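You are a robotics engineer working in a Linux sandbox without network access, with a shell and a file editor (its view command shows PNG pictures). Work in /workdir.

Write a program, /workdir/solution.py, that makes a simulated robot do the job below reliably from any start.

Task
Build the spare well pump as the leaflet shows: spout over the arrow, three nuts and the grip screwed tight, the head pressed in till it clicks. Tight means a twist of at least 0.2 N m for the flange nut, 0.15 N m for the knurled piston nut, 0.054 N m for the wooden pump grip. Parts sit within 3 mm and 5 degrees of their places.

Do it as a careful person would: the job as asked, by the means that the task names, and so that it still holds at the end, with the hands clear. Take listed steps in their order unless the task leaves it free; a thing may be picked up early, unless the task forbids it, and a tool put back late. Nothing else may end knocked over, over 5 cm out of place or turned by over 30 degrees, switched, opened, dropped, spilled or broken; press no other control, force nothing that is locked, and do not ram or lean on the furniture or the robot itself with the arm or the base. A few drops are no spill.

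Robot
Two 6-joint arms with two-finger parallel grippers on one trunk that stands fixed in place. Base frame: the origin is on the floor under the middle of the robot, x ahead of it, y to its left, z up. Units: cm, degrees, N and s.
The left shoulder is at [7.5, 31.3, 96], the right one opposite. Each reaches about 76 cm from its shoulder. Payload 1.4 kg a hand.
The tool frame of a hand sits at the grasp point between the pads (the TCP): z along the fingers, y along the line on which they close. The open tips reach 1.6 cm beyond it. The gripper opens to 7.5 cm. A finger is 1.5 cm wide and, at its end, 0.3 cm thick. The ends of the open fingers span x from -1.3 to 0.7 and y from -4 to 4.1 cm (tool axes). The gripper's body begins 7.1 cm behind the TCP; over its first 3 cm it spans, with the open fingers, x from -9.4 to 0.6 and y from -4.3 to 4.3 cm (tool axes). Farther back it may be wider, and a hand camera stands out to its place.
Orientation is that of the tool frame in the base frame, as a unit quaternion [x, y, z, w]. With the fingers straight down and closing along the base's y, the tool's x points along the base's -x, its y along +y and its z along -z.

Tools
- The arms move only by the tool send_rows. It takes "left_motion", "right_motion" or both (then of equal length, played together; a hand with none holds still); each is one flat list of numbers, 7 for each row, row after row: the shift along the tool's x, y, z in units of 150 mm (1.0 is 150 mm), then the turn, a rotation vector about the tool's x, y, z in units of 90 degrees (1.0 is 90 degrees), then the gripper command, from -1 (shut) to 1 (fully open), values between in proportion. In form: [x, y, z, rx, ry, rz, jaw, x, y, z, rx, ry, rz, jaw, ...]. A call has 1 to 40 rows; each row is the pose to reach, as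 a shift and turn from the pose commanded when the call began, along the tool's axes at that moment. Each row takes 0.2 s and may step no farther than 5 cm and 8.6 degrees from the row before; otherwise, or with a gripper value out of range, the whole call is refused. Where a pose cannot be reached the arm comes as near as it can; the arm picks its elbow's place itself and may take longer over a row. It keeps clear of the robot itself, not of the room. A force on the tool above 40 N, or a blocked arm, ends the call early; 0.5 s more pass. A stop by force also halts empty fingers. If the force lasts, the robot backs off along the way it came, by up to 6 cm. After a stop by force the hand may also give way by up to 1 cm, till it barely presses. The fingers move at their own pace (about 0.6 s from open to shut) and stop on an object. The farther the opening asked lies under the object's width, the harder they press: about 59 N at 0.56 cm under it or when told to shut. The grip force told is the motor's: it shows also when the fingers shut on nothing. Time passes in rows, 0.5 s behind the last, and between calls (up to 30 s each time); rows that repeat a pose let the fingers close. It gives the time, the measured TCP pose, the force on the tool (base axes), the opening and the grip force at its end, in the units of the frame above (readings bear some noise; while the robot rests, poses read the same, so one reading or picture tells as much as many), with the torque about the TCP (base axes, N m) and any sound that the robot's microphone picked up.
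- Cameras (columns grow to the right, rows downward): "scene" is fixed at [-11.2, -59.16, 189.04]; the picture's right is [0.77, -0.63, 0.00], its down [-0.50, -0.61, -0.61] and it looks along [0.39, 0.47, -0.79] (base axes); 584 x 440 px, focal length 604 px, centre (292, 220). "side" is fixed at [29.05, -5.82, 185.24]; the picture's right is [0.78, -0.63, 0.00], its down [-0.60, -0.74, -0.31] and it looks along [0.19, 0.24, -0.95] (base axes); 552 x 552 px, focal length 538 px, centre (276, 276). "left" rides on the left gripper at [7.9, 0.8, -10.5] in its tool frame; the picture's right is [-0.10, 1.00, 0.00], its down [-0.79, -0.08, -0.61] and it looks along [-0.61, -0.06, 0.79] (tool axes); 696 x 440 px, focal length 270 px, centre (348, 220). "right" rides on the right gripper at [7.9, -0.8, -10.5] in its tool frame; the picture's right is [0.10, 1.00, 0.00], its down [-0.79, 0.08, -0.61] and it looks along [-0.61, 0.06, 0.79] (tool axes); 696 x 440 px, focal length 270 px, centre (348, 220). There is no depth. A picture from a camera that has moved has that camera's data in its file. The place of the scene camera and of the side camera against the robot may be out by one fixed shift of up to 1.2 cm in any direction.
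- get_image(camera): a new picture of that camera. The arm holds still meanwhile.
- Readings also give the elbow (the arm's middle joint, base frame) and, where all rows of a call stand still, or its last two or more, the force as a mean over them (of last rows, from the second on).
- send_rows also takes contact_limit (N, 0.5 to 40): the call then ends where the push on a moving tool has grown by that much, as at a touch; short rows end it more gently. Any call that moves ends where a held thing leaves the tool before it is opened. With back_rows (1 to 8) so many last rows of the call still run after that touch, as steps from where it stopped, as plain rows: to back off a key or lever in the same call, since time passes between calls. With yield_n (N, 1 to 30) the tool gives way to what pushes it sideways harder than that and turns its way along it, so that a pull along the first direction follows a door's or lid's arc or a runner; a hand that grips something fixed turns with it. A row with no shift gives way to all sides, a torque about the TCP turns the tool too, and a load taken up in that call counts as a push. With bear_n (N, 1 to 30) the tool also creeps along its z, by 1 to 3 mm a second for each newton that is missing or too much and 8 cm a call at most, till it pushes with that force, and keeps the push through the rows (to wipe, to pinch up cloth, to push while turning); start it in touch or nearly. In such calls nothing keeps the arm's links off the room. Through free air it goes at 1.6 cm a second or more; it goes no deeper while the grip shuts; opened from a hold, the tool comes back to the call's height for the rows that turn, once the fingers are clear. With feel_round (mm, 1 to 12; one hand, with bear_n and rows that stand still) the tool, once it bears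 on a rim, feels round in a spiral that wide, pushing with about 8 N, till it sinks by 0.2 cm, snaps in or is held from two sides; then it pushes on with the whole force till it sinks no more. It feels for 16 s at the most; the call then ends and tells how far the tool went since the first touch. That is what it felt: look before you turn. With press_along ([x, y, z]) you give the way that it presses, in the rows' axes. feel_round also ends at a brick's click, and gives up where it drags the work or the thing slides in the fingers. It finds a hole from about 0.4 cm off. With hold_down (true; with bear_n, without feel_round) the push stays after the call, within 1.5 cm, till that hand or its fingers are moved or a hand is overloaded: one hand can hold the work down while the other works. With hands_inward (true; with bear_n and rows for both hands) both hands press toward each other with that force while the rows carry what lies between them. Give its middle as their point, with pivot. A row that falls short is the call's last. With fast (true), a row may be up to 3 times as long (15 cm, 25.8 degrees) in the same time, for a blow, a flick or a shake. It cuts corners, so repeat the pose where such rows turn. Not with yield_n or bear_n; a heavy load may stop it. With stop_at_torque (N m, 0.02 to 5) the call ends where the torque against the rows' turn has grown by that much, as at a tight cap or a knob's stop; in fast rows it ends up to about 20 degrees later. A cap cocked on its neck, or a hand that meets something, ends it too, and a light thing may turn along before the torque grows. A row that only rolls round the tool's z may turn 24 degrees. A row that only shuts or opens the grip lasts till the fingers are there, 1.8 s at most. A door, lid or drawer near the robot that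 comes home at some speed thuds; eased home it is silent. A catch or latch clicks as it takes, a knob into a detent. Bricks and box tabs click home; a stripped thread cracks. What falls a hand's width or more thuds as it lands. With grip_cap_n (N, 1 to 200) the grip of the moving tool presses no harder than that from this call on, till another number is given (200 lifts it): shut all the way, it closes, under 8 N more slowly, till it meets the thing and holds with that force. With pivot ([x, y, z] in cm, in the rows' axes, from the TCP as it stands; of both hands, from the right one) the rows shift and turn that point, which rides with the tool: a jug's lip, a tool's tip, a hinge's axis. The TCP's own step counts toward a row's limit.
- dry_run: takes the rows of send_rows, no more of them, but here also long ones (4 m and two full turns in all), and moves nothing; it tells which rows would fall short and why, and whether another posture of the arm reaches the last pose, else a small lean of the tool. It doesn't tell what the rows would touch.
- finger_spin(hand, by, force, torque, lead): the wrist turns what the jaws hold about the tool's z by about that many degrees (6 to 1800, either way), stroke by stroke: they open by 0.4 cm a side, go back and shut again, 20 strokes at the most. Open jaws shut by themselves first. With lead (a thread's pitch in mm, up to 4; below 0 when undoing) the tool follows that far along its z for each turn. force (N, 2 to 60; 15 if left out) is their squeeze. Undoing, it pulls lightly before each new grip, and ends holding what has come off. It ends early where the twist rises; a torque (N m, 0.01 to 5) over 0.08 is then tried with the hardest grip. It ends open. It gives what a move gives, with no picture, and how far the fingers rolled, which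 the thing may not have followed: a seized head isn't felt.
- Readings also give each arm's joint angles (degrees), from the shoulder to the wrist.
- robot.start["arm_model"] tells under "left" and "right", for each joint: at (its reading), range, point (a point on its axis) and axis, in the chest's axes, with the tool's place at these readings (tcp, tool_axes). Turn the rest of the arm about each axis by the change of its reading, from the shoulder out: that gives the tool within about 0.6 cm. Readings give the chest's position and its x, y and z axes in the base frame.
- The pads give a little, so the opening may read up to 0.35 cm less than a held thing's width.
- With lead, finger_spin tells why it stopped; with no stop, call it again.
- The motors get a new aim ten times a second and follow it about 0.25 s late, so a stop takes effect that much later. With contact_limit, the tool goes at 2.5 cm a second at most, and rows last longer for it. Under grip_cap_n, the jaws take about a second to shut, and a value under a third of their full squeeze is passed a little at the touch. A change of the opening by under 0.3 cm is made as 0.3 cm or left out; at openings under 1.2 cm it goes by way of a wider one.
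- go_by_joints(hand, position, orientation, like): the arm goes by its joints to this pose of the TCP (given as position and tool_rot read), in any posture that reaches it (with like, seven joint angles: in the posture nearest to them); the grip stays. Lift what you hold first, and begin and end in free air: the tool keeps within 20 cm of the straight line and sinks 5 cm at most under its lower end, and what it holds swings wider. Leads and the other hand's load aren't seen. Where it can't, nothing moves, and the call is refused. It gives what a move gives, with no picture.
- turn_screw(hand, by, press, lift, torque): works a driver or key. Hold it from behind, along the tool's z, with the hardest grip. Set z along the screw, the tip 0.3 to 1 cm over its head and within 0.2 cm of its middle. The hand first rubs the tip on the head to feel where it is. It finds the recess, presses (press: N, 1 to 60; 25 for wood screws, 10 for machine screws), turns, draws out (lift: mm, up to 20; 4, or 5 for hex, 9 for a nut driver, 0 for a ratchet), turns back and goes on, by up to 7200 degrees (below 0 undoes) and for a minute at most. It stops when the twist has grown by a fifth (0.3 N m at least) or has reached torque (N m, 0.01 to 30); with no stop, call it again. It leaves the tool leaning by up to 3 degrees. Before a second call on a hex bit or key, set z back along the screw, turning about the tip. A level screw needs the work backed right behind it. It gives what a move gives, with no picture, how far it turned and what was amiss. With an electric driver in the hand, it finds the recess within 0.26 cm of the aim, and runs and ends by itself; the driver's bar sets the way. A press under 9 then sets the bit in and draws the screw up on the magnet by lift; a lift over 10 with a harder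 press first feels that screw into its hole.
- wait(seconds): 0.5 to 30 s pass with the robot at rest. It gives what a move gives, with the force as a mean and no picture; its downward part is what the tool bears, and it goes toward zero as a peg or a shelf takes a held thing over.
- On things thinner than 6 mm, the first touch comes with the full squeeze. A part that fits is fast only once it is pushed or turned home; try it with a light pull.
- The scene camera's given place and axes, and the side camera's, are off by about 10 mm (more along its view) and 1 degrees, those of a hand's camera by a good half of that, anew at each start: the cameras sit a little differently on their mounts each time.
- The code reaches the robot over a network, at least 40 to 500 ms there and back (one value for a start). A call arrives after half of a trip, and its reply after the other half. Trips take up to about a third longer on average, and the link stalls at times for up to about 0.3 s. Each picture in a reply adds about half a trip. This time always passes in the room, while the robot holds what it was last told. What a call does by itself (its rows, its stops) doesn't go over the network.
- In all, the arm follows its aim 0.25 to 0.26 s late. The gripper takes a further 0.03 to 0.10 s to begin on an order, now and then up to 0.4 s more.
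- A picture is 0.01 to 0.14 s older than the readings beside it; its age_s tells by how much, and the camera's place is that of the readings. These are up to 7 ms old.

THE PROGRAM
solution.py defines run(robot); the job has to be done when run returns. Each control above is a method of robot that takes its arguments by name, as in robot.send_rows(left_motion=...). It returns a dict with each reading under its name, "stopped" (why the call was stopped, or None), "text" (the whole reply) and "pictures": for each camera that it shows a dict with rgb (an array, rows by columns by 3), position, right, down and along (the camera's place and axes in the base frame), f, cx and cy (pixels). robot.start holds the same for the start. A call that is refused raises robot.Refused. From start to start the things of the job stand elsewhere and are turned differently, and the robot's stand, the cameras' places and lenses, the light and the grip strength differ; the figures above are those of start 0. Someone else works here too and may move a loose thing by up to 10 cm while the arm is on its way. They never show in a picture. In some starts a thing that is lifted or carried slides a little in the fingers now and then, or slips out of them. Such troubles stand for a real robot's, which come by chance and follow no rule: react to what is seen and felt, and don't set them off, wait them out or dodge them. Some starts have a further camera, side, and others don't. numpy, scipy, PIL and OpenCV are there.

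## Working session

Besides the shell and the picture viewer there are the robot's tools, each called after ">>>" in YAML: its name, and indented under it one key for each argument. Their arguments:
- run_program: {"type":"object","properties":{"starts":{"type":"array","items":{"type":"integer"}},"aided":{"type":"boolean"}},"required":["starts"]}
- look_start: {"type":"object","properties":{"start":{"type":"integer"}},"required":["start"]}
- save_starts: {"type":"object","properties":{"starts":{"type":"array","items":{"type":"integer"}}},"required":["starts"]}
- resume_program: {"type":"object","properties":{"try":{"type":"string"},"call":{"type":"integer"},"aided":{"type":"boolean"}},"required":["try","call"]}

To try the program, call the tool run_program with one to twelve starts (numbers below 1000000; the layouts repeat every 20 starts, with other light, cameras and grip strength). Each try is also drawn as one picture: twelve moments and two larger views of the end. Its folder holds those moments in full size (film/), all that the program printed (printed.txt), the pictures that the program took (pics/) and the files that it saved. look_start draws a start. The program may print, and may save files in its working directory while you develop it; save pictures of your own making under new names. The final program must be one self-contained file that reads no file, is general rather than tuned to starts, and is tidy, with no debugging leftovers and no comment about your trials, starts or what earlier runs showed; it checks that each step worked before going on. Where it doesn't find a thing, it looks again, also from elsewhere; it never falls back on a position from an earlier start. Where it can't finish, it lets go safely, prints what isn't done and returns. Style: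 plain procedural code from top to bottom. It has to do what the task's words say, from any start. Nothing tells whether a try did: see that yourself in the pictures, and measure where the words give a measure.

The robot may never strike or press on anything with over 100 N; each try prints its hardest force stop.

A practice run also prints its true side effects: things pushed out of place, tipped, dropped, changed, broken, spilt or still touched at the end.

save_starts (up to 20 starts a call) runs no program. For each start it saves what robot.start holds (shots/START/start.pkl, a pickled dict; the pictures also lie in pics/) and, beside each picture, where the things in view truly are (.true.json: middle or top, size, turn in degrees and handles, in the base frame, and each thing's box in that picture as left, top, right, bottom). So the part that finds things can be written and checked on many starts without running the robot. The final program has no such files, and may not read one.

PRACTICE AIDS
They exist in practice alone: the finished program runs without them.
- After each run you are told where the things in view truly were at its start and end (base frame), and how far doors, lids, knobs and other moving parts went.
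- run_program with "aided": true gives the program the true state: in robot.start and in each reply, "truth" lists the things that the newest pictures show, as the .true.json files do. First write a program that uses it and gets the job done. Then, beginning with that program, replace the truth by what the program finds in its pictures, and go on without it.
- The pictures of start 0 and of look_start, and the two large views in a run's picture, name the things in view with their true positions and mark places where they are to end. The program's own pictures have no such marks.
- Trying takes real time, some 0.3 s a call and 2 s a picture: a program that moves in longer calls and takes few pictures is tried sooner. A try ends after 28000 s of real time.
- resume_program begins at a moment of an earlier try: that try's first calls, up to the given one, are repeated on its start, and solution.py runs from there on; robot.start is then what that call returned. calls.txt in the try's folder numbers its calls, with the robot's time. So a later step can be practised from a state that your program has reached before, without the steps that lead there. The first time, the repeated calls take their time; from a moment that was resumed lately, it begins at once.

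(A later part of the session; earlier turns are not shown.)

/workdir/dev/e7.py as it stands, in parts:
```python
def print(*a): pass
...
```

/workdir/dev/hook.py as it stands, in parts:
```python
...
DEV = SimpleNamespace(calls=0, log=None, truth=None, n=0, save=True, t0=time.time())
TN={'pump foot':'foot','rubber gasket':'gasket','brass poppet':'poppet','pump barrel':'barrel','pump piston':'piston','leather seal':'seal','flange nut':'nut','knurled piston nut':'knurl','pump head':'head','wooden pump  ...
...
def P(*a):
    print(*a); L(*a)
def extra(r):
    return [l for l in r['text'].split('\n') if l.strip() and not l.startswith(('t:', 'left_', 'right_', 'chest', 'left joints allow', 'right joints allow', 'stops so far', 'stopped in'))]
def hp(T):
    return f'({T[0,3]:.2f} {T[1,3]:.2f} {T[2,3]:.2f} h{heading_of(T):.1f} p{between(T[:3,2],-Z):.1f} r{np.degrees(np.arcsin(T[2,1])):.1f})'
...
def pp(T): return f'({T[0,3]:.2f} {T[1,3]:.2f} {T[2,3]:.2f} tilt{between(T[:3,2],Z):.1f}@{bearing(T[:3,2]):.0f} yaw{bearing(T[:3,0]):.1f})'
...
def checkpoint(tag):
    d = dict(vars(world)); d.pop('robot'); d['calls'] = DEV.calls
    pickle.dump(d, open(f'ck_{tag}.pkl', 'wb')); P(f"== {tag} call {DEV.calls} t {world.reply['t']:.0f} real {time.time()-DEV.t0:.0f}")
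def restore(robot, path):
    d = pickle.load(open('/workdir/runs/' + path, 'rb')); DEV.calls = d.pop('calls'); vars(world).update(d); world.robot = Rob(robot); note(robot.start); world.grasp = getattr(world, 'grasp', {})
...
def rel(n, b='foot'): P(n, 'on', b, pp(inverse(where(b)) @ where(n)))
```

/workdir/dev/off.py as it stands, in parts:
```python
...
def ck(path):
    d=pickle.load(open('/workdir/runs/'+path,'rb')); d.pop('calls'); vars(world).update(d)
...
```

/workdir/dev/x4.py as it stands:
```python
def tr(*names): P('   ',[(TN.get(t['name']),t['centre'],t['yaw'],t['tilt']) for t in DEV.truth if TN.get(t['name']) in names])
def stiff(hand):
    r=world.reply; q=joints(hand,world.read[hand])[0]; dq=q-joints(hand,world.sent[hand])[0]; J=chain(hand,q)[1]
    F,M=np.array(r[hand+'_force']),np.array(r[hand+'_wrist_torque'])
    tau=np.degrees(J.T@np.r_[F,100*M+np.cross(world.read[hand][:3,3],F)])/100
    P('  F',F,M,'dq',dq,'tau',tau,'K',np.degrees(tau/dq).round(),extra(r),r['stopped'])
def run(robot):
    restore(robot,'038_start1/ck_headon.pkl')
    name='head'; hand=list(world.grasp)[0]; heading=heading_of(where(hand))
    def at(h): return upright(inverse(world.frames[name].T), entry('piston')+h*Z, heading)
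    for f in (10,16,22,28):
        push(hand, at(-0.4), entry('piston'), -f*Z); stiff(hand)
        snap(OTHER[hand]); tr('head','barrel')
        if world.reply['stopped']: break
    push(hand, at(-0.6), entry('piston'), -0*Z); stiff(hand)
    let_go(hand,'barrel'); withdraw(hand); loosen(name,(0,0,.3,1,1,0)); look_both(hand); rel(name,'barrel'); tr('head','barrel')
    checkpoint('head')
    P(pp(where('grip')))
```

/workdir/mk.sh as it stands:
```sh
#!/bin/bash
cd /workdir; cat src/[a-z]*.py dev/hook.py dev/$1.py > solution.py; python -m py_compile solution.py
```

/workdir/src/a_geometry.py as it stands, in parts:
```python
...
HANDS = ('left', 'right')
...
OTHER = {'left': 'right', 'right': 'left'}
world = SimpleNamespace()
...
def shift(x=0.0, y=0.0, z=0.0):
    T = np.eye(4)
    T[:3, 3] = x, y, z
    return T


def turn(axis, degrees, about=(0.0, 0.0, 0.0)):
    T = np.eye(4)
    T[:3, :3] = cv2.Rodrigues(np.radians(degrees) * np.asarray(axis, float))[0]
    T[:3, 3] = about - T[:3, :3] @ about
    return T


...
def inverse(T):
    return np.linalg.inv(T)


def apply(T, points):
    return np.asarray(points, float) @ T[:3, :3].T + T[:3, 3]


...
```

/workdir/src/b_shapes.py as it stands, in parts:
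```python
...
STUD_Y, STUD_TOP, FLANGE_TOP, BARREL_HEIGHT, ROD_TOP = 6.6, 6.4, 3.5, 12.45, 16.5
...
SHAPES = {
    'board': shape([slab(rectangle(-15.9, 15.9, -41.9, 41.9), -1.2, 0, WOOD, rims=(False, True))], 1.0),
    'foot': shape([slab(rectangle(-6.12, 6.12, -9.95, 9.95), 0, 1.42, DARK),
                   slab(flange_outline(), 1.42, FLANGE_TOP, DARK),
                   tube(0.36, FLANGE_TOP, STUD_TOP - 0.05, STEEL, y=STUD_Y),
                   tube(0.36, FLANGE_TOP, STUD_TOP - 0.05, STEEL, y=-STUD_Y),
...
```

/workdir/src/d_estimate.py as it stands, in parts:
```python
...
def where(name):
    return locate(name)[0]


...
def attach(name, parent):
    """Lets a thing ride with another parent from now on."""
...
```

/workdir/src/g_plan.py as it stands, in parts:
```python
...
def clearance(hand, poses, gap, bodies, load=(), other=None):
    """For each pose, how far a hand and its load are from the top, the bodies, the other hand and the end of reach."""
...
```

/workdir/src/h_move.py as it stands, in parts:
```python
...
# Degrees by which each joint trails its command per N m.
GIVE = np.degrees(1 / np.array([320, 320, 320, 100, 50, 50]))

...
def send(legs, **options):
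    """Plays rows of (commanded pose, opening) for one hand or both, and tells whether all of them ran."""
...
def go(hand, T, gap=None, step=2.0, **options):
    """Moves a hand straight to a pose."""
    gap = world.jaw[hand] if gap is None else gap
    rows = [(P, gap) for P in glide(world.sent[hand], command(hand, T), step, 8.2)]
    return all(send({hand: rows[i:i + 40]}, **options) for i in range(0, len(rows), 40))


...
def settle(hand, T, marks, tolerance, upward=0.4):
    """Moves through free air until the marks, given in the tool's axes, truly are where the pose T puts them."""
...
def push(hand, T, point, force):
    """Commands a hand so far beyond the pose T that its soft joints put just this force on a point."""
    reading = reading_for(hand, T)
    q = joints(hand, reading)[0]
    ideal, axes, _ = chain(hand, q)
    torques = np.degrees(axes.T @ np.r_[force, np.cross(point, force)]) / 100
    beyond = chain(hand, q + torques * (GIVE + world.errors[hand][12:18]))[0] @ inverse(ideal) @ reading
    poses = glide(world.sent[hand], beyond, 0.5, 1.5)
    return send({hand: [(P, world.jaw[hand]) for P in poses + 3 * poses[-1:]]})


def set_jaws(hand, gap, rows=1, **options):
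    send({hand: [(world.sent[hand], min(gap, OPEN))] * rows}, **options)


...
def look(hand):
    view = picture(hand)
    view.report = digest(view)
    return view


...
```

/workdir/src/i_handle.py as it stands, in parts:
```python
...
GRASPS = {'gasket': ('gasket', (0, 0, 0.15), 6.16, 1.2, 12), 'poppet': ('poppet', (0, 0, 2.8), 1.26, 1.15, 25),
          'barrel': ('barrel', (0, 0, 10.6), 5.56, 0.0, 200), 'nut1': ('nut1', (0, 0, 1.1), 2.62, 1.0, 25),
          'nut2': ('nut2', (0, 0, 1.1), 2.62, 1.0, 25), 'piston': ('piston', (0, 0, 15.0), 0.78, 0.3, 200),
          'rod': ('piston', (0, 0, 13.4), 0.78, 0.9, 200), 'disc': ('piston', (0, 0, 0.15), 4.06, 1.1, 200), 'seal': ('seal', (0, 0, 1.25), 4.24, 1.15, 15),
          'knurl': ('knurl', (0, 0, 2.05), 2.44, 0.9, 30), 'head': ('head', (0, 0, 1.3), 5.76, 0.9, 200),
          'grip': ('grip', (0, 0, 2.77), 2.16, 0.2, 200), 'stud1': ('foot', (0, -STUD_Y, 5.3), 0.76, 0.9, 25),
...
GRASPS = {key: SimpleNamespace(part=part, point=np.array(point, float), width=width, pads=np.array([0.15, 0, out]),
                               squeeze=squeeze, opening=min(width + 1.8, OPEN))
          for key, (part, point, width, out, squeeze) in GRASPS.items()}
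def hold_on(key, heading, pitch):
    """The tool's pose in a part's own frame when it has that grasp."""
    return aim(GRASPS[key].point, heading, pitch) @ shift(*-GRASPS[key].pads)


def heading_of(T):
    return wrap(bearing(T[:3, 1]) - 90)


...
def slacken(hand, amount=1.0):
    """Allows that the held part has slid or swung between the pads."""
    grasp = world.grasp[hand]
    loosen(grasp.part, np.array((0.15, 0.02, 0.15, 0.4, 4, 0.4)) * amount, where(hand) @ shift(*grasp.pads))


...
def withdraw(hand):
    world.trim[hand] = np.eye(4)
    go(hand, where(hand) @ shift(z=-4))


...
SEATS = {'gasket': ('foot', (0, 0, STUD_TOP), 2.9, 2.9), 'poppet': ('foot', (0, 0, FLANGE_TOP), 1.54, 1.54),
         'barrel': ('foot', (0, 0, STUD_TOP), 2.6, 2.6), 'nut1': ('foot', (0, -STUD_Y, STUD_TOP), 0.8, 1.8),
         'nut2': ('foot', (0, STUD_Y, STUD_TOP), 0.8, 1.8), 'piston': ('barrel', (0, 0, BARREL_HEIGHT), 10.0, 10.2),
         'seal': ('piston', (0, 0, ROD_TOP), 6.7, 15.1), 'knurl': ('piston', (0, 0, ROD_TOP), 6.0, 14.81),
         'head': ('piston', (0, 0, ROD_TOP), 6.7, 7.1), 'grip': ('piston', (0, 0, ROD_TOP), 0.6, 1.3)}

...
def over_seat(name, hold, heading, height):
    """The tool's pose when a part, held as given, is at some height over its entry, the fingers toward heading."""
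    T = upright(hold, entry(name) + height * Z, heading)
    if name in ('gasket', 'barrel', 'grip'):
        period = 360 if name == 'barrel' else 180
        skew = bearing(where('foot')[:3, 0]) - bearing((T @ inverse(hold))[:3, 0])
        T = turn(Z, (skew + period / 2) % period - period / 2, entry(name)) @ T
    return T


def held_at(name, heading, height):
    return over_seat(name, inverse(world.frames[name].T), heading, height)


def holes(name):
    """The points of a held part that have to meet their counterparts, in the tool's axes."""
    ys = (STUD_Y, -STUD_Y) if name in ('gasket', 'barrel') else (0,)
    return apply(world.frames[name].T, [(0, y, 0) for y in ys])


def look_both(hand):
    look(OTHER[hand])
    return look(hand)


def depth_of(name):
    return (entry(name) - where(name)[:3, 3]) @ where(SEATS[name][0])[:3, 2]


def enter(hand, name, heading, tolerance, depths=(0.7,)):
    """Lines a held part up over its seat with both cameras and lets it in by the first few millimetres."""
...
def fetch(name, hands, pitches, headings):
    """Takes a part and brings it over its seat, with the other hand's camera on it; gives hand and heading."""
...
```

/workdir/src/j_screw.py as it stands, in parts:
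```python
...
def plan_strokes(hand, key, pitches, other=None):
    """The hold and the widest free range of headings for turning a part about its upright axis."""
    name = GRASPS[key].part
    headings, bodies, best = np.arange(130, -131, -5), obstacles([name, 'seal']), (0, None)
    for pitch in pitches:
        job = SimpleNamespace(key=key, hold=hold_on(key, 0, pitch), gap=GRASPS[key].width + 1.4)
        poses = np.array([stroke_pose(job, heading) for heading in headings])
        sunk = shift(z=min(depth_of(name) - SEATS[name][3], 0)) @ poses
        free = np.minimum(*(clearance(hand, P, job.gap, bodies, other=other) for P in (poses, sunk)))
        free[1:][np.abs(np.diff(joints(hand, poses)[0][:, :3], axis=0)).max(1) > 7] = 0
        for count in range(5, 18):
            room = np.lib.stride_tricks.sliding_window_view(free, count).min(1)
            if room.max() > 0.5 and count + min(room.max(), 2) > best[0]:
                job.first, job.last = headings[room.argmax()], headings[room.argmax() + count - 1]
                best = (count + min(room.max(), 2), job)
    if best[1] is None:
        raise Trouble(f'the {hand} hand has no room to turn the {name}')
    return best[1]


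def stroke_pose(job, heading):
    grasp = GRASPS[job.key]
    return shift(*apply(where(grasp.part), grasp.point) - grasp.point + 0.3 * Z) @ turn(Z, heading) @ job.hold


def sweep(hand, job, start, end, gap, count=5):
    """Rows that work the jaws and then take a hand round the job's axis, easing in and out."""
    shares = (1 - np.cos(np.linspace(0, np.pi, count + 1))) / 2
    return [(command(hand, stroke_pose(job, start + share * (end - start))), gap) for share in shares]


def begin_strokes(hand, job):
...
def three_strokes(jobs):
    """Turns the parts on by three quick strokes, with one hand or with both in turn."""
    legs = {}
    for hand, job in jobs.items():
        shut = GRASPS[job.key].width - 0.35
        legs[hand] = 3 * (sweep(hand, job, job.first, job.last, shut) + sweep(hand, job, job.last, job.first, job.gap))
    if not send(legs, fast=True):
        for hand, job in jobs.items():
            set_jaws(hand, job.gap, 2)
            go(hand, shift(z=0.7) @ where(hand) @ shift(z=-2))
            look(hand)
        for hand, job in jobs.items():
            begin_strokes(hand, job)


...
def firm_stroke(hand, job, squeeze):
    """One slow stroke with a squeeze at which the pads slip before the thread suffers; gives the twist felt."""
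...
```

>>> resume_program:
  try: "038_start1"
  call: 515
  aided: true

```text
start 1: the program ran to its end; ended at 736 s after 13 calls; force stops 0; side effects: none; picture: runs/040_start1/film.png
truly, at the start (base frame, cm): pump foot middle [53.6, 2.0, 76.4], turned -90.0 degrees; rubber gasket middle [37.0, 31.0, 74.1], turned -90.0 degrees; brass poppet middle [46.6, 19.7, 74.8], turned -60.0 degrees; pump barrel middle [50.4, 31.0, 79.4], turned -90.0 degrees; pump piston middle [43.6, -35.5, 81.4], turned 82.0 degrees; leather seal middle [61.3, -24.3, 73.9], turned -168.0 degrees; flange nut middle [43.6, 12.4, 74.0], turned -70.0 degrees; flange nut middle [36.2, 2.9, 74.0], turned 74.0 degrees; knurled piston nut middle [41.3, -11.0, 74.5], turned 5.0 degrees; pump head middle [51.0, -32.0, 74.6], turned -90.0 degrees; wooden pump grip middle [38.0, -30.0, 75.1], turned -90.0 degrees; pump board middle [47.0, 2.0, 73.2], turned -90.0 degrees
truly, at the end (base frame, cm): pump foot middle [53.7, 2.0, 76.4], turned -90.0 degrees; rubber gasket middle [53.1, 1.9, 76.9], turned 90.0 degrees; pump barrel middle [50.4, 1.9, 83.3], turned -90.0 degrees; pump piston middle [53.0, 1.9, 87.5], turned -157.0 degrees; flange nut middle [53.1, 8.6, 78.7], turned 158.0 degrees; flange nut middle [36.3, 2.9, 74.0], turned 74.0 degrees; pump head middle [53.0, 1.9, 90.3], turned -63.0 degrees; wooden pump grip middle [38.1, -30.0, 75.1], turned -90.0 degrees; pump board middle [47.1, 2.0, 73.2], turned -90.0 degrees; pump leaflet middle [73.8, 4.5, 85.3], turned -89.0 degrees
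  F [-5.  -3.4 12.6] [ 0.08 -0.03 -0.06] dq [-0.03 -1.05 -0.65 -1.66  0.2  -0.13] tau [-0.07 -6.62 -3.29 -0.51  0.17 -0.11] K [138. 360. 289.  17.  51.  47.] [] None
    [('barrel', [50.4, 1.9, 83.3], -90.0, 0), ('head', [53.0, 1.9, 90.6], -63.0, 3)]
  F [-7.1 -6.4 21.5] [ 0.19  0.03 -0.05] dq [-0.04 -1.52 -0.94 -2.97  0.37 -0.56] tau [ -0.8  -11.27  -5.76  -1.     0.19  -0.16] K [1253.  425.  353.   19.   30.   16.] [] None
    [('barrel', [50.4, 1.9, 83.3], -90.0, 0), ('head', [53.0, 1.8, 90.5], -63.0, 4)]
  F [-9.6 -5.8 23. ] [-0.05 -0.08 -0.07] dq [-0.16 -1.68 -0.93 -4.58  0.85 -0.81] tau [  0.25 -11.86  -5.71  -0.76   0.36  -0.1 ] K [-93. 404. 352.   9.  24.   7.] [] None
    [('barrel', [50.4, 1.9, 83.3], -90.0, 0), ('head', [53.0, 1.8, 90.4], -63.0, 4)]
  F [-8.9 -7.7 27.4] [-0.06 -0.1  -0.19] dq [-0.16 -2.21 -0.91 -5.92  0.87 -0.77] tau [ -0.98 -14.15  -7.17  -1.23  -0.01  -0.09] K [347. 366. 451.  12.  -1.   7.] [] None
    [('barrel', [50.4, 1.9, 83.3], -90.0, 0), ('head', [53.0, 1.9, 90.3], -63.0, 3)]
  F [-2.  -1.8 -2.5] [ 0.24  0.16 -0.01] dq [-0.07  0.26 -0.65  0.49  0.33 -0.88] tau [-0.22  1.51  1.63  0.88  0.13 -0.21] K [ 168.  335. -145.  104.   22.   14.] ['heard: snap'] None
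head on barrel (-0.05 0.01 11.92 tilt1.8@94 yaw-156.1)
    [('barrel', [50.4, 1.9, 83.3], -90.0, 0), ('head', [53.0, 1.9, 90.3], -63.0, 2)]
== head call 528 t 735 real 63
(39.32 -29.84 73.21 tilt0.4@-75 yaw0.2)
```

```bash
cd /workdir && sed -i 's/np.array(\[320, 320, 320, 100, 50, 50\])/np.array([360, 360, 360, 12, 12, 12])/; s/poses = glide(world.sent\[hand\], beyond, 0.5, 1.5)/poses = glide(world.sent[hand], beyond, 1.0, 3.0)/' src/h_move.py && python - <<'E'
def sub(f,a,b,c=1):
    s=open(f).read(); assert a in s,(f,a); open(f,'w').write(s.replace(a,b) if c==0 else s.replace(a,b,c))
sub('/workdir/src/i_handle.py',"""    if name in ('gasket', 'barrel', 'grip'):
        period""","""    if name in ('gasket', 'barrel'):
        period""")
s=open('/workdir/dev/x4.py').read()
s=s.replace("    P(pp(where('grip')))\n","""    name='grip'
    hand,heading=fetch(name,HANDS,(45,40,50,35),(-45,-55,-35))
    enter(hand,name,heading,0.06,(0.5,))
    go(hand, held_at(name,heading,-1.2), step=0.15); slacken(hand); look_both(hand); rel('grip','barrel'); P(depth_of('grip')); tr('grip','piston')
    checkpoint('gripon')
""")
open('/workdir/dev/x4.py','w').write(s)
E
./mk.sh x4
```

```text
(no output)
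```

>>> resume_program:
  try: "038_start1"
  call: 515
  aided: true

```text
start 1: the program ran to its end; ended at 764 s after 41 calls; force stops 0; side effects: spare pump grip is still touched; picture: runs/041_start1/film.png
truly, at the start (base frame, cm): pump foot middle [53.6, 2.0, 76.4], turned -90.0 degrees; rubber gasket middle [37.0, 31.0, 74.1], turned -90.0 degrees; brass poppet middle [46.6, 19.7, 74.8], turned -60.0 degrees; pump barrel middle [50.4, 31.0, 79.4], turned -90.0 degrees; pump piston middle [43.6, -35.5, 81.4], turned 82.0 degrees; leather seal middle [61.3, -24.3, 73.9], turned -168.0 degrees; flange nut middle [43.6, 12.4, 74.0], turned -70.0 degrees; flange nut middle [36.2, 2.9, 74.0], turned 74.0 degrees; knurled piston nut middle [41.3, -11.0, 74.5], turned 5.0 degrees; pump head middle [51.0, -32.0, 74.6], turned -90.0 degrees; wooden pump grip middle [38.0, -30.0, 75.1], turned -90.0 degrees; pump board middle [47.0, 2.0, 73.2], turned -90.0 degrees
truly, at the end (base frame, cm): pump foot middle [53.7, 2.0, 76.4], turned -90.0 degrees; rubber gasket middle [53.1, 1.8, 76.9], turned 90.0 degrees; pump barrel middle [50.4, 1.9, 83.3], turned -90.0 degrees; pump piston middle [52.9, 1.9, 87.5], turned -157.0 degrees; flange nut middle [53.1, 8.6, 78.7], turned 158.0 degrees; flange nut middle [36.2, 2.9, 74.0], turned 74.0 degrees; pump head middle [53.0, 1.9, 90.3], turned -63.0 degrees; wooden pump grip middle [52.9, 1.9, 96.7], turned 35.0 degrees; pump board middle [47.0, 2.0, 73.2], turned -90.0 degrees; pump leaflet middle [73.8, 4.5, 85.3], turned -89.0 degrees
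  F [ 0.2  0.2 11.2] [ 0.09 -0.02 -0.01] dq [-0.05 -0.98 -0.87 -6.87  0.65  0.08] tau [ 0.02 -6.16 -4.36 -1.58  0.18 -0.04] K [-22. 362. 289.  13.  16. -27.] [] None
    [('barrel', [50.4, 1.9, 83.3], -90.0, 0), ('head', [53.0, 1.9, 90.7], -64.0, 0)]
  F [ 1.4  0.8 17.6] [ 0.03 -0.13 -0.08] dq [ -0.01  -1.21  -1.26 -11.17   0.84   0.29] tau [-0.15 -9.74 -7.13 -2.71  0.09  0.01] K [579. 459. 325.  14.   6.   3.] [] None
    [('barrel', [50.4, 1.9, 83.3], -90.0, 0), ('head', [53.0, 1.9, 90.5], -64.0, 0)]
  F [ 3.2  2.9 20.8] [ 0.01 -0.26 -0.17] dq [ -0.04  -1.58  -1.51 -15.6    0.72   0.01] tau [  0.18 -11.69  -9.08  -3.72   0.1    0.  ] K [-270.  425.  344.   14.    8.   23.] [] None
    [('barrel', [50.4, 1.9, 83.3], -90.0, 0), ('head', [53.0, 1.9, 90.3], -63.0, 0)]
  F [ 7.4  4.1 22. ] [ 0.06 -0.29 -0.17] dq [ -0.05  -1.94  -1.38 -20.64   0.89   0.29] tau [ -0.57 -12.66 -10.68  -4.78  -0.11   0.08] K [695. 373. 442.  13.  -7.  17.] ['heard: snap'] None
    [('barrel', [50.4, 1.9, 83.3], -90.0, 0), ('head', [53.0, 1.9, 90.3], -63.0, 0)]
  F [-3.8 -1.3 -0.9] [-0.06 -0.18 -0.15] dq [ 0.06  0.01 -0.28  0.48 -0.49 -0.61] tau [ 0.44  0.57  1.22  0.8  -0.02 -0.07] K [ 394. 4588. -252.   95.    3.    6.] [] None
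head on barrel (-0.01 0.03 11.91 tilt0.5@-61 yaw-156.2)
    [('barrel', [50.4, 1.9, 83.3], -90.0, 0), ('head', [53.0, 1.9, 90.3], -63.0, 0)]
== head call 528 t 735 real 69
grip on barrel (0.03 0.01 17.69 tilt0.1@-177 yaw-54.7)
0.860235589599331
    [('piston', [52.9, 1.9, 87.5], -157.0, 0), ('grip', [52.9, 1.9, 96.7], 35.0, 0)]
== gripon call 556 t 763 real 114
```

```bash
cd /workdir && sed -i 's/360, 12, 12, 12\]/360, 13.5, 13.5, 13.5]/' src/h_move.py && cat > dev/x4.py <<'E'
def tr(*names): return [(TN.get(t['name']),t['centre'][2],t['yaw']) for t in DEV.truth if TN.get(t['name']) in names]
def run(robot):
    restore(robot,'041_start1/ck_gripon.pkl')
    A=list(world.grasp)[0]; B=OTHER[A]; heading=heading_of(where(A))
    job=plan_strokes(B,'rod',(85,75,65),where(A)); job.first,job.last=job.last,job.first; P(job.first,job.last,hp(job.hold))
    begin_strokes(B,job)
    for i in range(14):
        three_strokes({B:job})
        go(A, held_at('grip',heading,-depth_of('grip')-0.4))
        slacken(A,0.5); look(B)
        P(i,round(depth_of('grip'),2),tr('piston','grip'),world.reply[A+'_force'])
    checkpoint('gripdown')
    for sq in (200,200,200,200):
        t=firm_stroke(B,job,sq); slacken(A,0.5); look(B); P(t,round(depth_of('grip'),2),tr('piston','grip'))
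    checkpoint('griptight')
E
./mk.sh x4
```

```text
(no output)
```

>>> resume_program:
  try: "041_start1"
  call: 556
  aided: true

```text
start 1: the program crashed; ended at 764 s after 0 calls; force stops 0; side effects: spare pump grip is still touched; picture: runs/042_start1/film.png
truly, at the start (base frame, cm): pump foot middle [53.6, 2.0, 76.4], turned -90.0 degrees; rubber gasket middle [37.0, 31.0, 74.1], turned -90.0 degrees; brass poppet middle [46.6, 19.7, 74.8], turned -60.0 degrees; pump barrel middle [50.4, 31.0, 79.4], turned -90.0 degrees; pump piston middle [43.6, -35.5, 81.4], turned 82.0 degrees; leather seal middle [61.3, -24.3, 73.9], turned -168.0 degrees; flange nut middle [43.6, 12.4, 74.0], turned -70.0 degrees; flange nut middle [36.2, 2.9, 74.0], turned 74.0 degrees; knurled piston nut middle [41.3, -11.0, 74.5], turned 5.0 degrees; pump head middle [51.0, -32.0, 74.6], turned -90.0 degrees; wooden pump grip middle [38.0, -30.0, 75.1], turned -90.0 degrees; pump board middle [47.0, 2.0, 73.2], turned -90.0 degrees
truly, at the end (base frame, cm): pump foot middle [53.7, 2.0, 76.4], turned -90.0 degrees; rubber gasket middle [53.1, 1.8, 76.9], turned 90.0 degrees; pump barrel middle [50.4, 1.9, 83.3], turned -90.0 degrees; pump piston middle [52.9, 1.9, 87.6], turned -157.0 degrees; flange nut middle [53.1, 8.6, 78.7], turned 158.0 degrees; flange nut middle [36.2, 2.9, 74.0], turned 74.0 degrees; pump head middle [53.0, 1.9, 90.3], turned -63.0 degrees; wooden pump grip middle [52.8, 1.9, 96.7], turned 35.0 degrees; pump board middle [47.0, 2.0, 73.2], turned -90.0 degrees; pump leaflet middle [73.8, 4.5, 85.3], turned -89.0 degrees
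Traceback (most recent call last):
  File "solution.py", line 1512, in run
    job=plan_strokes(B,'rod',(85,75,65),where(A)); job.first,job.last=job.last,job.first; P(job.first,job.last,hp(job.hold))
  File "solution.py", line 1371, in plan_strokes
    raise Trouble(f'the {hand} hand has no room to turn the {name}')
<run_path>.Trouble: the left hand has no room to turn the piston
```

```bash
cd /workdir && cat > dev/t_k.py <<'E'
exec(open('/workdir/dev/off.py').read())
ck('041_start1/ck_gripon.pkl')
print(hp(where('right')))
hs=np.arange(-120,41,10); print(' '*11,hs)
for pitch in (65,75,85,95):
    job=SimpleNamespace(key='rod',hold=hold_on('rod',0,pitch),gap=2.18)
    poses=np.array([stroke_pose(job,h) for h in hs])
    print(pitch,'   other',clearance('left',poses,2.18,[],other=where('right')).round(1))
    for n in ('head','grip','barrel'):
        print('   %7s'%n,clearance('left',poses,2.18,[(SHAPES[n],where(n))]).round(1))
E
python dev/t_k.py
```

```text
(54.36 2.20 97.68 h35.0 p40.5 r0.4)
            [-120 -110 -100  -90  -80  -70  -60  -50  -40  -30  -20  -10    0   10   20   30   40]
65    other [-23.4 -12.9  -1.2  -0.9  -1.2  -1.6  -2.1  -2.3  -2.5  -2.6  -3.1  -2.8  -2.6  -2.5  -2.7  -3.   -3.9]
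      head [-23.4 -12.9  -1.2   0.3   0.3   0.3   0.3   0.3   0.3   0.3   0.3   0.3   0.3   0.3   0.3   0.3  -3.9]
      grip [-23.4 -12.9  -1.2  -1.1  -0.9  -0.5  -0.1  -0.1  -0.5  -0.9  -1.   -1.   -1.   -0.8  -0.5  -0.2  -3.9]
    barrel [-23.4 -12.9  -1.2   2.5   2.5   2.5   2.5   2.5   2.5   2.5   2.5   2.5   2.5   2.5   2.5   2.5  -3.9]
75    other [-26.6 -14.5   0.4   0.4   0.2   0.1  -0.2  -1.   -1.6  -1.7  -1.6  -1.2  -1.2  -1.4  -1.7  -2.   -1.9]
      head [-26.6 -14.5   0.3   0.3   0.3   0.3   0.4   0.4   0.4   0.3   0.3   0.3   0.3   0.3   0.3   0.3  -1.9]
      grip [-26.6 -14.5  -1.1  -0.6  -0.1   0.3   0.3   0.3   0.3  -0.1  -0.6  -1.2  -0.9  -1.3  -0.8  -0.4  -1.9]
    barrel [-26.6 -14.5   1.3   2.5   2.5   2.5   2.5   2.5   2.5   2.5   2.5   2.5   2.5   2.5   2.5   2.5  -1.9]
85    other [-30.7 -19.5   0.7   0.8   0.6   0.7   0.6   0.6   0.2  -0.4  -0.1   0.3   0.2  -0.2  -0.2  -1.7  -2.3]
      head [-30.7 -19.5   0.4   0.4   0.4   0.4   0.4   0.4   0.4   0.4   0.4   0.4   0.4   0.4   0.4   0.4   0.2]
      grip [-30.7 -19.5  -0.5   0.1   0.4   0.4   0.4   0.4   0.4   0.4   0.1  -0.5  -0.7  -0.9  -1.   -0.5  -0.6]
    barrel [-30.7 -19.5   2.4   2.5   2.5   2.5   2.5   2.5   2.5   2.5   2.5   2.5   2.5   2.5   2.5   2.5   0.2]
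95    other [-42.2 -45.1  -3.3   1.    1.1   1.1   0.9   1.    1.    0.9   1.1   1.1   1.2   0.2  -0.2  -0.6 -12.2]
      head [-42.2 -45.1  -3.3   0.3   0.3   0.3   0.3   0.3   0.3   0.3   0.3   0.3   0.3   0.4   0.4   0.4 -12.2]
      grip [-42.2 -45.1  -3.3   0.6   0.6   0.6   0.6   0.6   0.6   0.6   0.6   0.2  -0.1  -0.2  -0.3  -0.1 -12.2]
    barrel [-42.2 -45.1  -3.3   1.7   1.7   1.7   1.7   1.7   1.7   1.7   1.7   1.7   1.7   1.7   1.7   1.7 -12.2]
```

```bash
cd /workdir && python - <<'E'
def sub(f,a,b,c=1):
    s=open(f).read(); assert a in s,(f,a); open(f,'w').write(s.replace(a,b) if c==0 else s.replace(a,b,c))
sub('/workdir/src/j_screw.py',"room.max() > 0.5 and","room.max() > 0.25 and")
E
cat > dev/x4.py <<'E'
def tr(*names): return [(TN.get(t['name']),t['centre'][2],t['yaw']) for t in DEV.truth if TN.get(t['name']) in names]
def run(robot):
    restore(robot,'041_start1/ck_gripon.pkl')
    A=list(world.grasp)[0]; B=OTHER[A]; heading=heading_of(where(A))
    settle(A, held_at('grip',heading,-0.45),holes('grip'),0.1,1.0); look(B); P('lift test',depth_of('grip'),tr('piston','grip'))
    go(A, held_at('grip',heading,-1.3)); look(B); P('down',depth_of('grip'),tr('piston','grip'))
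    job=plan_strokes(B,'rod',(92,85),where(A)); job.first,job.last=job.last,job.first; P(job.first,job.last,hp(job.hold))
    begin_strokes(B,job)
    for i in range(14):
        three_strokes({B:job})
        go(A, held_at('grip',heading,-depth_of('grip')-0.4))
        slacken(A,0.5); look(B)
        P(i,round(depth_of('grip'),2),tr('piston','grip'),world.reply[A+'_force'])
    checkpoint('gripdown')
E
./mk.sh x4
```

```text
(no output)
```

>>> resume_program:
  try: "041_start1"
  call: 556
  aided: true

```text
start 1: the program ran to its end; ended at 920 s after 57 calls; force stops 0; side effects: spare pump grip is still touched; picture: runs/043_start1/film.png
truly, at the start (base frame, cm): pump foot middle [53.6, 2.0, 76.4], turned -90.0 degrees; rubber gasket middle [37.0, 31.0, 74.1], turned -90.0 degrees; brass poppet middle [46.6, 19.7, 74.8], turned -60.0 degrees; pump barrel middle [50.4, 31.0, 79.4], turned -90.0 degrees; pump piston middle [43.6, -35.5, 81.4], turned 82.0 degrees; leather seal middle [61.3, -24.3, 73.9], turned -168.0 degrees; flange nut middle [43.6, 12.4, 74.0], turned -70.0 degrees; flange nut middle [36.2, 2.9, 74.0], turned 74.0 degrees; knurled piston nut middle [41.3, -11.0, 74.5], turned 5.0 degrees; pump head middle [51.0, -32.0, 74.6], turned -90.0 degrees; wooden pump grip middle [38.0, -30.0, 75.1], turned -90.0 degrees; pump board middle [47.0, 2.0, 73.2], turned -90.0 degrees
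truly, at the end (base frame, cm): pump foot middle [53.7, 2.0, 76.4], turned -90.0 degrees; rubber gasket middle [53.1, 1.8, 76.9], turned 90.0 degrees; pump barrel middle [50.4, 1.9, 83.3], turned -90.0 degrees; pump piston middle [53.1, 1.9, 87.6], turned -164.0 degrees; flange nut middle [53.1, 8.6, 78.7], turned 158.0 degrees; flange nut middle [36.3, 2.9, 74.0], turned 74.0 degrees; pump head middle [53.1, 1.9, 90.3], turned -63.0 degrees; wooden pump grip middle [53.2, 1.8, 96.3], turned 35.0 degrees; pump board middle [47.1, 2.0, 73.2], turned -90.0 degrees; pump leaflet middle [73.8, 4.5, 85.3], turned -89.0 degrees
lift test 0.5115910673047555 [('piston', 87.5, -157.0), ('grip', 97.0, 35.0)]
down 0.9034189837553827 [('piston', 87.6, -157.0), ('grip', 96.7, 35.0)]
-95 -15 (-0.90 0.00 13.52 h0.0 p92.0 r0.0)
0 0.97 [('piston', 87.5, -16.0), ('grip', 96.6, 35.0)] [2.7, 1.5, 5.2]
1 1.0 [('piston', 87.5, 130.0), ('grip', 96.6, 35.0)] [1.8, 1.4, 4.3]
2 1.08 [('piston', 87.6, -54.0), ('grip', 96.5, 35.0)] [1.5, 1.0, 6.0]
3 1.12 [('piston', 87.6, 55.0), ('grip', 96.5, 35.0)] [0.1, -0.7, 2.5]
4 1.2 [('piston', 87.5, -158.0), ('grip', 96.4, 35.0)] [0.8, 0.2, 5.7]
5 1.24 [('piston', 87.6, -90.0), ('grip', 96.4, 35.0)] [-4.5, -2.9, 2.8]
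6 1.25 [('piston', 87.6, -47.0), ('grip', 96.4, 35.0)] [-1.0, -1.5, 2.6]
7 1.01 [('piston', 87.5, 18.0), ('grip', 96.4, 35.0)] [-1.7, -1.2, 2.9]
8 0.98 [('piston', 87.5, 127.0), ('grip', 96.3, 35.0)] [2.8, 2.3, 5.4]
9 1.04 [('piston', 87.6, -174.0), ('grip', 96.3, 35.0)] [3.7, 2.7, 3.6]
10 1.09 [('piston', 87.6, -170.0), ('grip', 96.3, 35.0)] [3.1, 1.8, 5.2]
11 1.11 [('piston', 87.6, -164.0), ('grip', 96.3, 35.0)] [-2.1, -0.8, 0.8]
12 1.14 [('piston', 87.6, -164.0), ('grip', 96.3, 35.0)] [-3.6, -2.4, 2.6]
13 1.15 [('piston', 87.6, -164.0), ('grip', 96.3, 35.0)] [-2.5, -1.1, 1.5]
== gripdown call 613 t 920 real 537
```

```bash
cd /workdir && python - <<'E'
def sub(f,a,b,c=1):
    s=open(f).read(); assert a in s,(f,a); open(f,'w').write(s.replace(a,b) if c==0 else s.replace(a,b,c))
sub('/workdir/src/j_screw.py',"shut = GRASPS[job.key].width - 0.35","shut = GRASPS[job.key].width - 0.35 if GRASPS[job.key].part != 'piston' else 0.1")
sub('/workdir/src/i_handle.py',"'rod': ('piston', (0, 0, 13.4), 0.78, 0.9, 200),","'neck': ('piston', (0, 0, 13.4), 0.78, 0.9, 200), 'rod': ('piston', (0, 0, 11.3), 0.78, 0.6, 200),\n         ")
sub('/workdir/src/i_handle.py',"'head': ('piston', (0, 0, ROD_TOP), 6.7, 7.1), 'grip': ('piston', (0, 0, ROD_TOP), 0.6, 1.3)","'head': ('piston', (0, 0, ROD_TOP), 6.3, 6.85), 'grip': ('piston', (0, 0, ROD_TOP), 0.9, 1.5)")
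E
cat > dev/x4.py <<'E'
def tr(*names): return [(TN.get(t['name']),t['centre'][2],t['yaw']) for t in DEV.truth if TN.get(t['name']) in names]
def run(robot):
    restore(robot,'043_start1/ck_gripdown.pkl')
    A=list(world.grasp)[0]; B=OTHER[A]; heading=heading_of(where(A))
    withdraw(B); withdraw(B); slacken(A); look(B); P(depth_of('grip'))
    attach('piston','grip'); attach('head','barrel')
    settle(A, shift(z=3.5)@where(A),holes('grip'),0.2,1.0); slacken(A); look(B); P('lifted',depth_of('grip'),tr('piston','grip'))
    job=plan_strokes(B,'rod',(90,80),where(A)); job.first,job.last=job.last,job.first; P(job.first,job.last,hp(job.hold))
    begin_strokes(B,job)
    for i in range(7):
        three_strokes({B:job})
        slacken(A,0.5); look(B)
        P(i,round(depth_of('grip'),2),tr('piston','grip'),world.reply[A+'_force'])
    checkpoint('gripup')
    job.key='rod'
    for sq in (200,200,200):
        t=firm_stroke(B,job,sq); slacken(A,0.5); look(B); P(t,world.reply[A+'_wrist_torque'],tr('piston','grip'))
    checkpoint('griptight')
E
./mk.sh x4
```

```text
(no output)
```

>>> resume_program:
  try: "043_start1"
  call: 613
  aided: true

```text
start 1: the program crashed; ended at 928 s after 11 calls; force stops 0; side effects: spare pump grip is still touched; picture: runs/044_start1/film.png
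truly, at the start (base frame, cm): pump foot middle [53.6, 2.0, 76.4], turned -90.0 degrees; rubber gasket middle [37.0, 31.0, 74.1], turned -90.0 degrees; brass poppet middle [46.6, 19.7, 74.8], turned -60.0 degrees; pump barrel middle [50.4, 31.0, 79.4], turned -90.0 degrees; pump piston middle [43.6, -35.5, 81.4], turned 82.0 degrees; leather seal middle [61.3, -24.3, 73.9], turned -168.0 degrees; flange nut middle [43.6, 12.4, 74.0], turned -70.0 degrees; flange nut middle [36.2, 2.9, 74.0], turned 74.0 degrees; knurled piston nut middle [41.3, -11.0, 74.5], turned 5.0 degrees; pump head middle [51.0, -32.0, 74.6], turned -90.0 degrees; wooden pump grip middle [38.0, -30.0, 75.1], turned -90.0 degrees; pump board middle [47.0, 2.0, 73.2], turned -90.0 degrees
truly, at the end (base frame, cm): pump foot middle [53.7, 2.0, 76.4], turned -90.0 degrees; rubber gasket middle [53.1, 1.8, 76.9], turned 90.0 degrees; pump barrel middle [50.4, 1.9, 83.3], turned -90.0 degrees; pump piston middle [53.0, 1.9, 90.7], turned -164.0 degrees; flange nut middle [53.1, 8.6, 78.7], turned 158.0 degrees; flange nut middle [36.3, 2.9, 74.0], turned 74.0 degrees; pump head middle [53.1, 1.9, 90.3], turned -63.0 degrees; wooden pump grip middle [53.0, 1.8, 99.5], turned 35.0 degrees; pump board middle [47.1, 2.0, 73.2], turned -90.0 degrees; pump leaflet middle [73.8, 4.5, 85.3], turned -89.0 degrees
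1.2113395014411432
lifted 1.2107328708292073 [('piston', 90.7, -164.0), ('grip', 99.5, 35.0)]
Traceback (most recent call last):
  File "solution.py", line 1516, in run
    job=plan_strokes(B,'rod',(90,80),where(A)); job.first,job.last=job.last,job.first; P(job.first,job.last,hp(job.hold))
  File "solution.py", line 1372, in plan_strokes
    raise Trouble(f'the {hand} hand has no room to turn the {name}')
<run_path>.Trouble: the left hand has no room to turn the piston
```

```bash
cd /workdir && python - <<'E'
def sub(f,a,b,c=1):
    s=open(f).read(); assert a in s,(f,a); open(f,'w').write(s.replace(a,b) if c==0 else s.replace(a,b,c))
sub('/workdir/src/j_screw.py',"sunk = shift(z=min(depth_of(name) - SEATS[name][3], 0)) @ poses","sunk = shift(z=0 if name == 'piston' else depth_of(name) - SEATS[name][3]) @ poses")
E
./mk.sh x4
```

```text
(no output)
```

>>> resume_program:
  try: "043_start1"
  call: 613
  aided: true

```text
start 1: the program ran to its end; ended at 1031 s after 52 calls; force stops 0; side effects: spare pump grip is still touched; picture: runs/045_start1/film.png
truly, at the start (base frame, cm): pump foot middle [53.6, 2.0, 76.4], turned -90.0 degrees; rubber gasket middle [37.0, 31.0, 74.1], turned -90.0 degrees; brass poppet middle [46.6, 19.7, 74.8], turned -60.0 degrees; pump barrel middle [50.4, 31.0, 79.4], turned -90.0 degrees; pump piston middle [43.6, -35.5, 81.4], turned 82.0 degrees; leather seal middle [61.3, -24.3, 73.9], turned -168.0 degrees; flange nut middle [43.6, 12.4, 74.0], turned -70.0 degrees; flange nut middle [36.2, 2.9, 74.0], turned 74.0 degrees; knurled piston nut middle [41.3, -11.0, 74.5], turned 5.0 degrees; pump head middle [51.0, -32.0, 74.6], turned -90.0 degrees; wooden pump grip middle [38.0, -30.0, 75.1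], turned -90.0 degrees; pump board middle [47.0, 2.0, 73.2], turned -90.0 degrees
truly, at the end (base frame, cm): pump foot middle [53.7, 2.0, 76.4], turned -90.0 degrees; rubber gasket middle [53.1, 1.8, 76.9], turned 90.0 degrees; pump barrel middle [50.4, 1.9, 83.3], turned -90.0 degrees; pump piston middle [53.0, 1.9, 90.4], turned -156.0 degrees; flange nut middle [53.1, 8.6, 78.7], turned 159.0 degrees; flange nut middle [36.3, 2.9, 74.0], turned 74.0 degrees; pump head middle [53.0, 1.9, 90.3], turned -63.0 degrees; wooden pump grip middle [52.6, 1.7, 99.1], turned 36.0 degrees; pump board middle [47.1, 2.0, 73.2], turned -90.0 degrees; pump leaflet middle [73.8, 4.5, 85.3], turned -89.0 degrees
1.2009994443906118
lifted 1.1939750955566735 [('piston', 90.8, -163.0), ('grip', 99.6, 35.0)]
-85 -5 (-0.60 0.00 11.45 h0.0 p90.0 r0.0)
0 1.18 [('piston', 90.4, -156.0), ('grip', 99.2, 36.0)] [2.0, 0.7, -3.1]
1 1.18 [('piston', 90.4, -156.0), ('grip', 99.2, 36.0)] [1.7, 0.3, -2.2]
2 1.19 [('piston', 90.3, -156.0), ('grip', 99.1, 36.0)] [3.1, 1.9, -3.2]
3 1.19 [('piston', 90.3, -156.0), ('grip', 99.1, 36.0)] [3.6, 1.6, -2.4]
4 1.19 [('piston', 90.3, -156.0), ('grip', 99.1, 36.0)] [0.7, 0.9, -3.7]
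5 1.19 [('piston', 90.4, -156.0), ('grip', 99.1, 36.0)] [0.8, 0.6, -4.0]
6 1.19 [('piston', 90.3, -156.0), ('grip', 99.1, 36.0)] [1.2, 0.9, -3.4]
== gripup call 644 t 1001 real 232
0.1 [-0.09, 0.08, 0.05] [('piston', 90.4, -156.0), ('grip', 99.1, 36.0)]
0.12 [-0.07, 0.07, 0.01] [('piston', 90.4, -156.0), ('grip', 99.1, 36.0)]
0.13 [-0.1, 0.07, 0.04] [('piston', 90.4, -156.0), ('grip', 99.1, 36.0)]
== griptight call 665 t 1031 real 322
```

```bash
cd /workdir && cat > dev/x4.py <<'E'
def tr(*names): return [(TN.get(t['name']),t['centre'][2],t['yaw']) for t in DEV.truth if TN.get(t['name']) in names]
def run(robot):
    restore(robot,'045_start1/ck_griptight.pkl')
    A=list(world.grasp)[0]; B=OTHER[A]; heading=heading_of(where(A))
    job=SimpleNamespace(key='rod',hold=hold_on('rod',0,90),gap=2.18,first=-85,last=-5)
    for gap in (2.18,0,2.18,0):
        go(B,stroke_pose(job,-85),2.18); set_jaws(B,gap,3)
        out=[]
        for h in (-70,-55,-40):
            rows=sweep(B,job,h-15,h,gap,5); send({B:rows+rows[-1:]*4}); out.append((world.reply[B+'_wrist_torque'][2],world.reply[A+'_wrist_torque'][2]))
        P(gap,out); set_jaws(B,2.18,2); send({B:sweep(B,job,-40,-85,2.18)},fast=True)
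    withdraw(B); look(B)
    attach('grip',A)
    T=shift(z=-(apply(inverse(where('barrel')),where('piston')[:3,3])[2]-2.2))@where(A)
    go(A,T,step=0.4); slacken(A); look(B); P(tr('piston','grip'))
    job=plan_strokes(B,'neck',(92,85),where(A)); job.first=job.last=(job.first+job.last)/2
    begin_strokes(B,job); set_jaws(B,0,3)
    p=where('grip')[:3,3]; T=where(A)
    for f in (0,8,16,24):
        set_jaws(B,0,2)
        push(A,T,p,-f*Z)
        push(A,turn(Z,-12,p)@T,p,-f*Z); push(A,turn(Z,-25,p)@T,p,-f*Z); r=world.reply
        set_jaws(B,2.18,2); push(A,turn(Z,-25,p)@T,p,0*Z); look(B)
        P(f,r[A+'_force'],r[A+'_wrist_torque'],extra(r),tr('piston','grip'))
        push(A,shift(z=0.5)@T,p,0*Z); look(B); P('   back',tr('piston','grip'))
E
./mk.sh x4
```

```text
(no output)
```

>>> resume_program:
  try: "045_start1"
  call: 665
  aided: true

```text
start 1: the program ran to its end; ended at 1154 s after 74 calls; force stops 0; side effects: spare pump grip is still touched; picture: runs/046_start1/film.png
truly, at the start (base frame, cm): pump foot middle [53.6, 2.0, 76.4], turned -90.0 degrees; rubber gasket middle [37.0, 31.0, 74.1], turned -90.0 degrees; brass poppet middle [46.6, 19.7, 74.8], turned -60.0 degrees; pump barrel middle [50.4, 31.0, 79.4], turned -90.0 degrees; pump piston middle [43.6, -35.5, 81.4], turned 82.0 degrees; leather seal middle [61.3, -24.3, 73.9], turned -168.0 degrees; flange nut middle [43.6, 12.4, 74.0], turned -70.0 degrees; flange nut middle [36.2, 2.9, 74.0], turned 74.0 degrees; knurled piston nut middle [41.3, -11.0, 74.5], turned 5.0 degrees; pump head middle [51.0, -32.0, 74.6], turned -90.0 degrees; wooden pump grip middle [38.0, -30.0, 75.1], turned -90.0 degrees; pump board middle [47.0, 2.0, 73.2], turned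 -90.0 degrees
truly, at the end (base frame, cm): pump foot middle [53.7, 1.9, 76.4], turned -90.0 degrees; rubber gasket middle [53.1, 1.8, 76.9], turned 90.0 degrees; pump barrel middle [50.4, 1.9, 83.3], turned -90.0 degrees; pump piston middle [52.9, 1.9, 88.0], turned -156.0 degrees; flange nut middle [53.0, 8.6, 78.7], turned 159.0 degrees; flange nut middle [36.2, 2.9, 74.0], turned 74.0 degrees; pump head middle [52.9, 1.9, 90.3], turned -63.0 degrees; wooden pump grip middle [52.7, 1.8, 96.7], turned 36.0 degrees; pump board middle [47.0, 2.0, 73.2], turned -90.0 degrees; pump leaflet middle [73.8, 4.5, 85.3], turned -89.0 degrees
2.18 [(0.03, 0.02), (-0.03, 0.06), (-0.02, 0.03)]
0 [(-0.07, 0.06), (-0.14, 0.08), (-0.13, 0.06)]
2.18 [(-0.03, 0.04), (0.0, 0.03), (0.01, 0.05)]
0 [(-0.08, 0.04), (-0.07, 0.07), (-0.1, 0.05)]
[('piston', 88.0, -156.0), ('grip', 96.8, 36.0)]
0 [3.2, 1.4, -0.8] [-0.02, 0.06, 0.1] [] [('piston', 87.8, 179.0), ('grip', 96.6, 12.0)]
   back [('piston', 87.9, -157.0), ('grip', 96.7, 35.0)]
8 [0.4, -1.5, 3.5] [0.14, -0.16, 0.16] [] [('piston', 87.7, 179.0), ('grip', 96.5, 11.0)]
   back [('piston', 87.9, -157.0), ('grip', 96.7, 35.0)]
16 [-0.8, -2.7, 12.0] [0.21, -0.19, 0.26] [] [('piston', 87.6, 179.0), ('grip', 96.3, 11.0)]
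   back [('piston', 87.9, -156.0), ('grip', 96.7, 36.0)]
24 [2.5, 0.3, 19.3] [0.11, -0.1, 0.27] [] [('piston', 87.6, 179.0), ('grip', 96.3, 11.0)]
   back [('piston', 88.0, -156.0), ('grip', 96.7, 36.0)]
```

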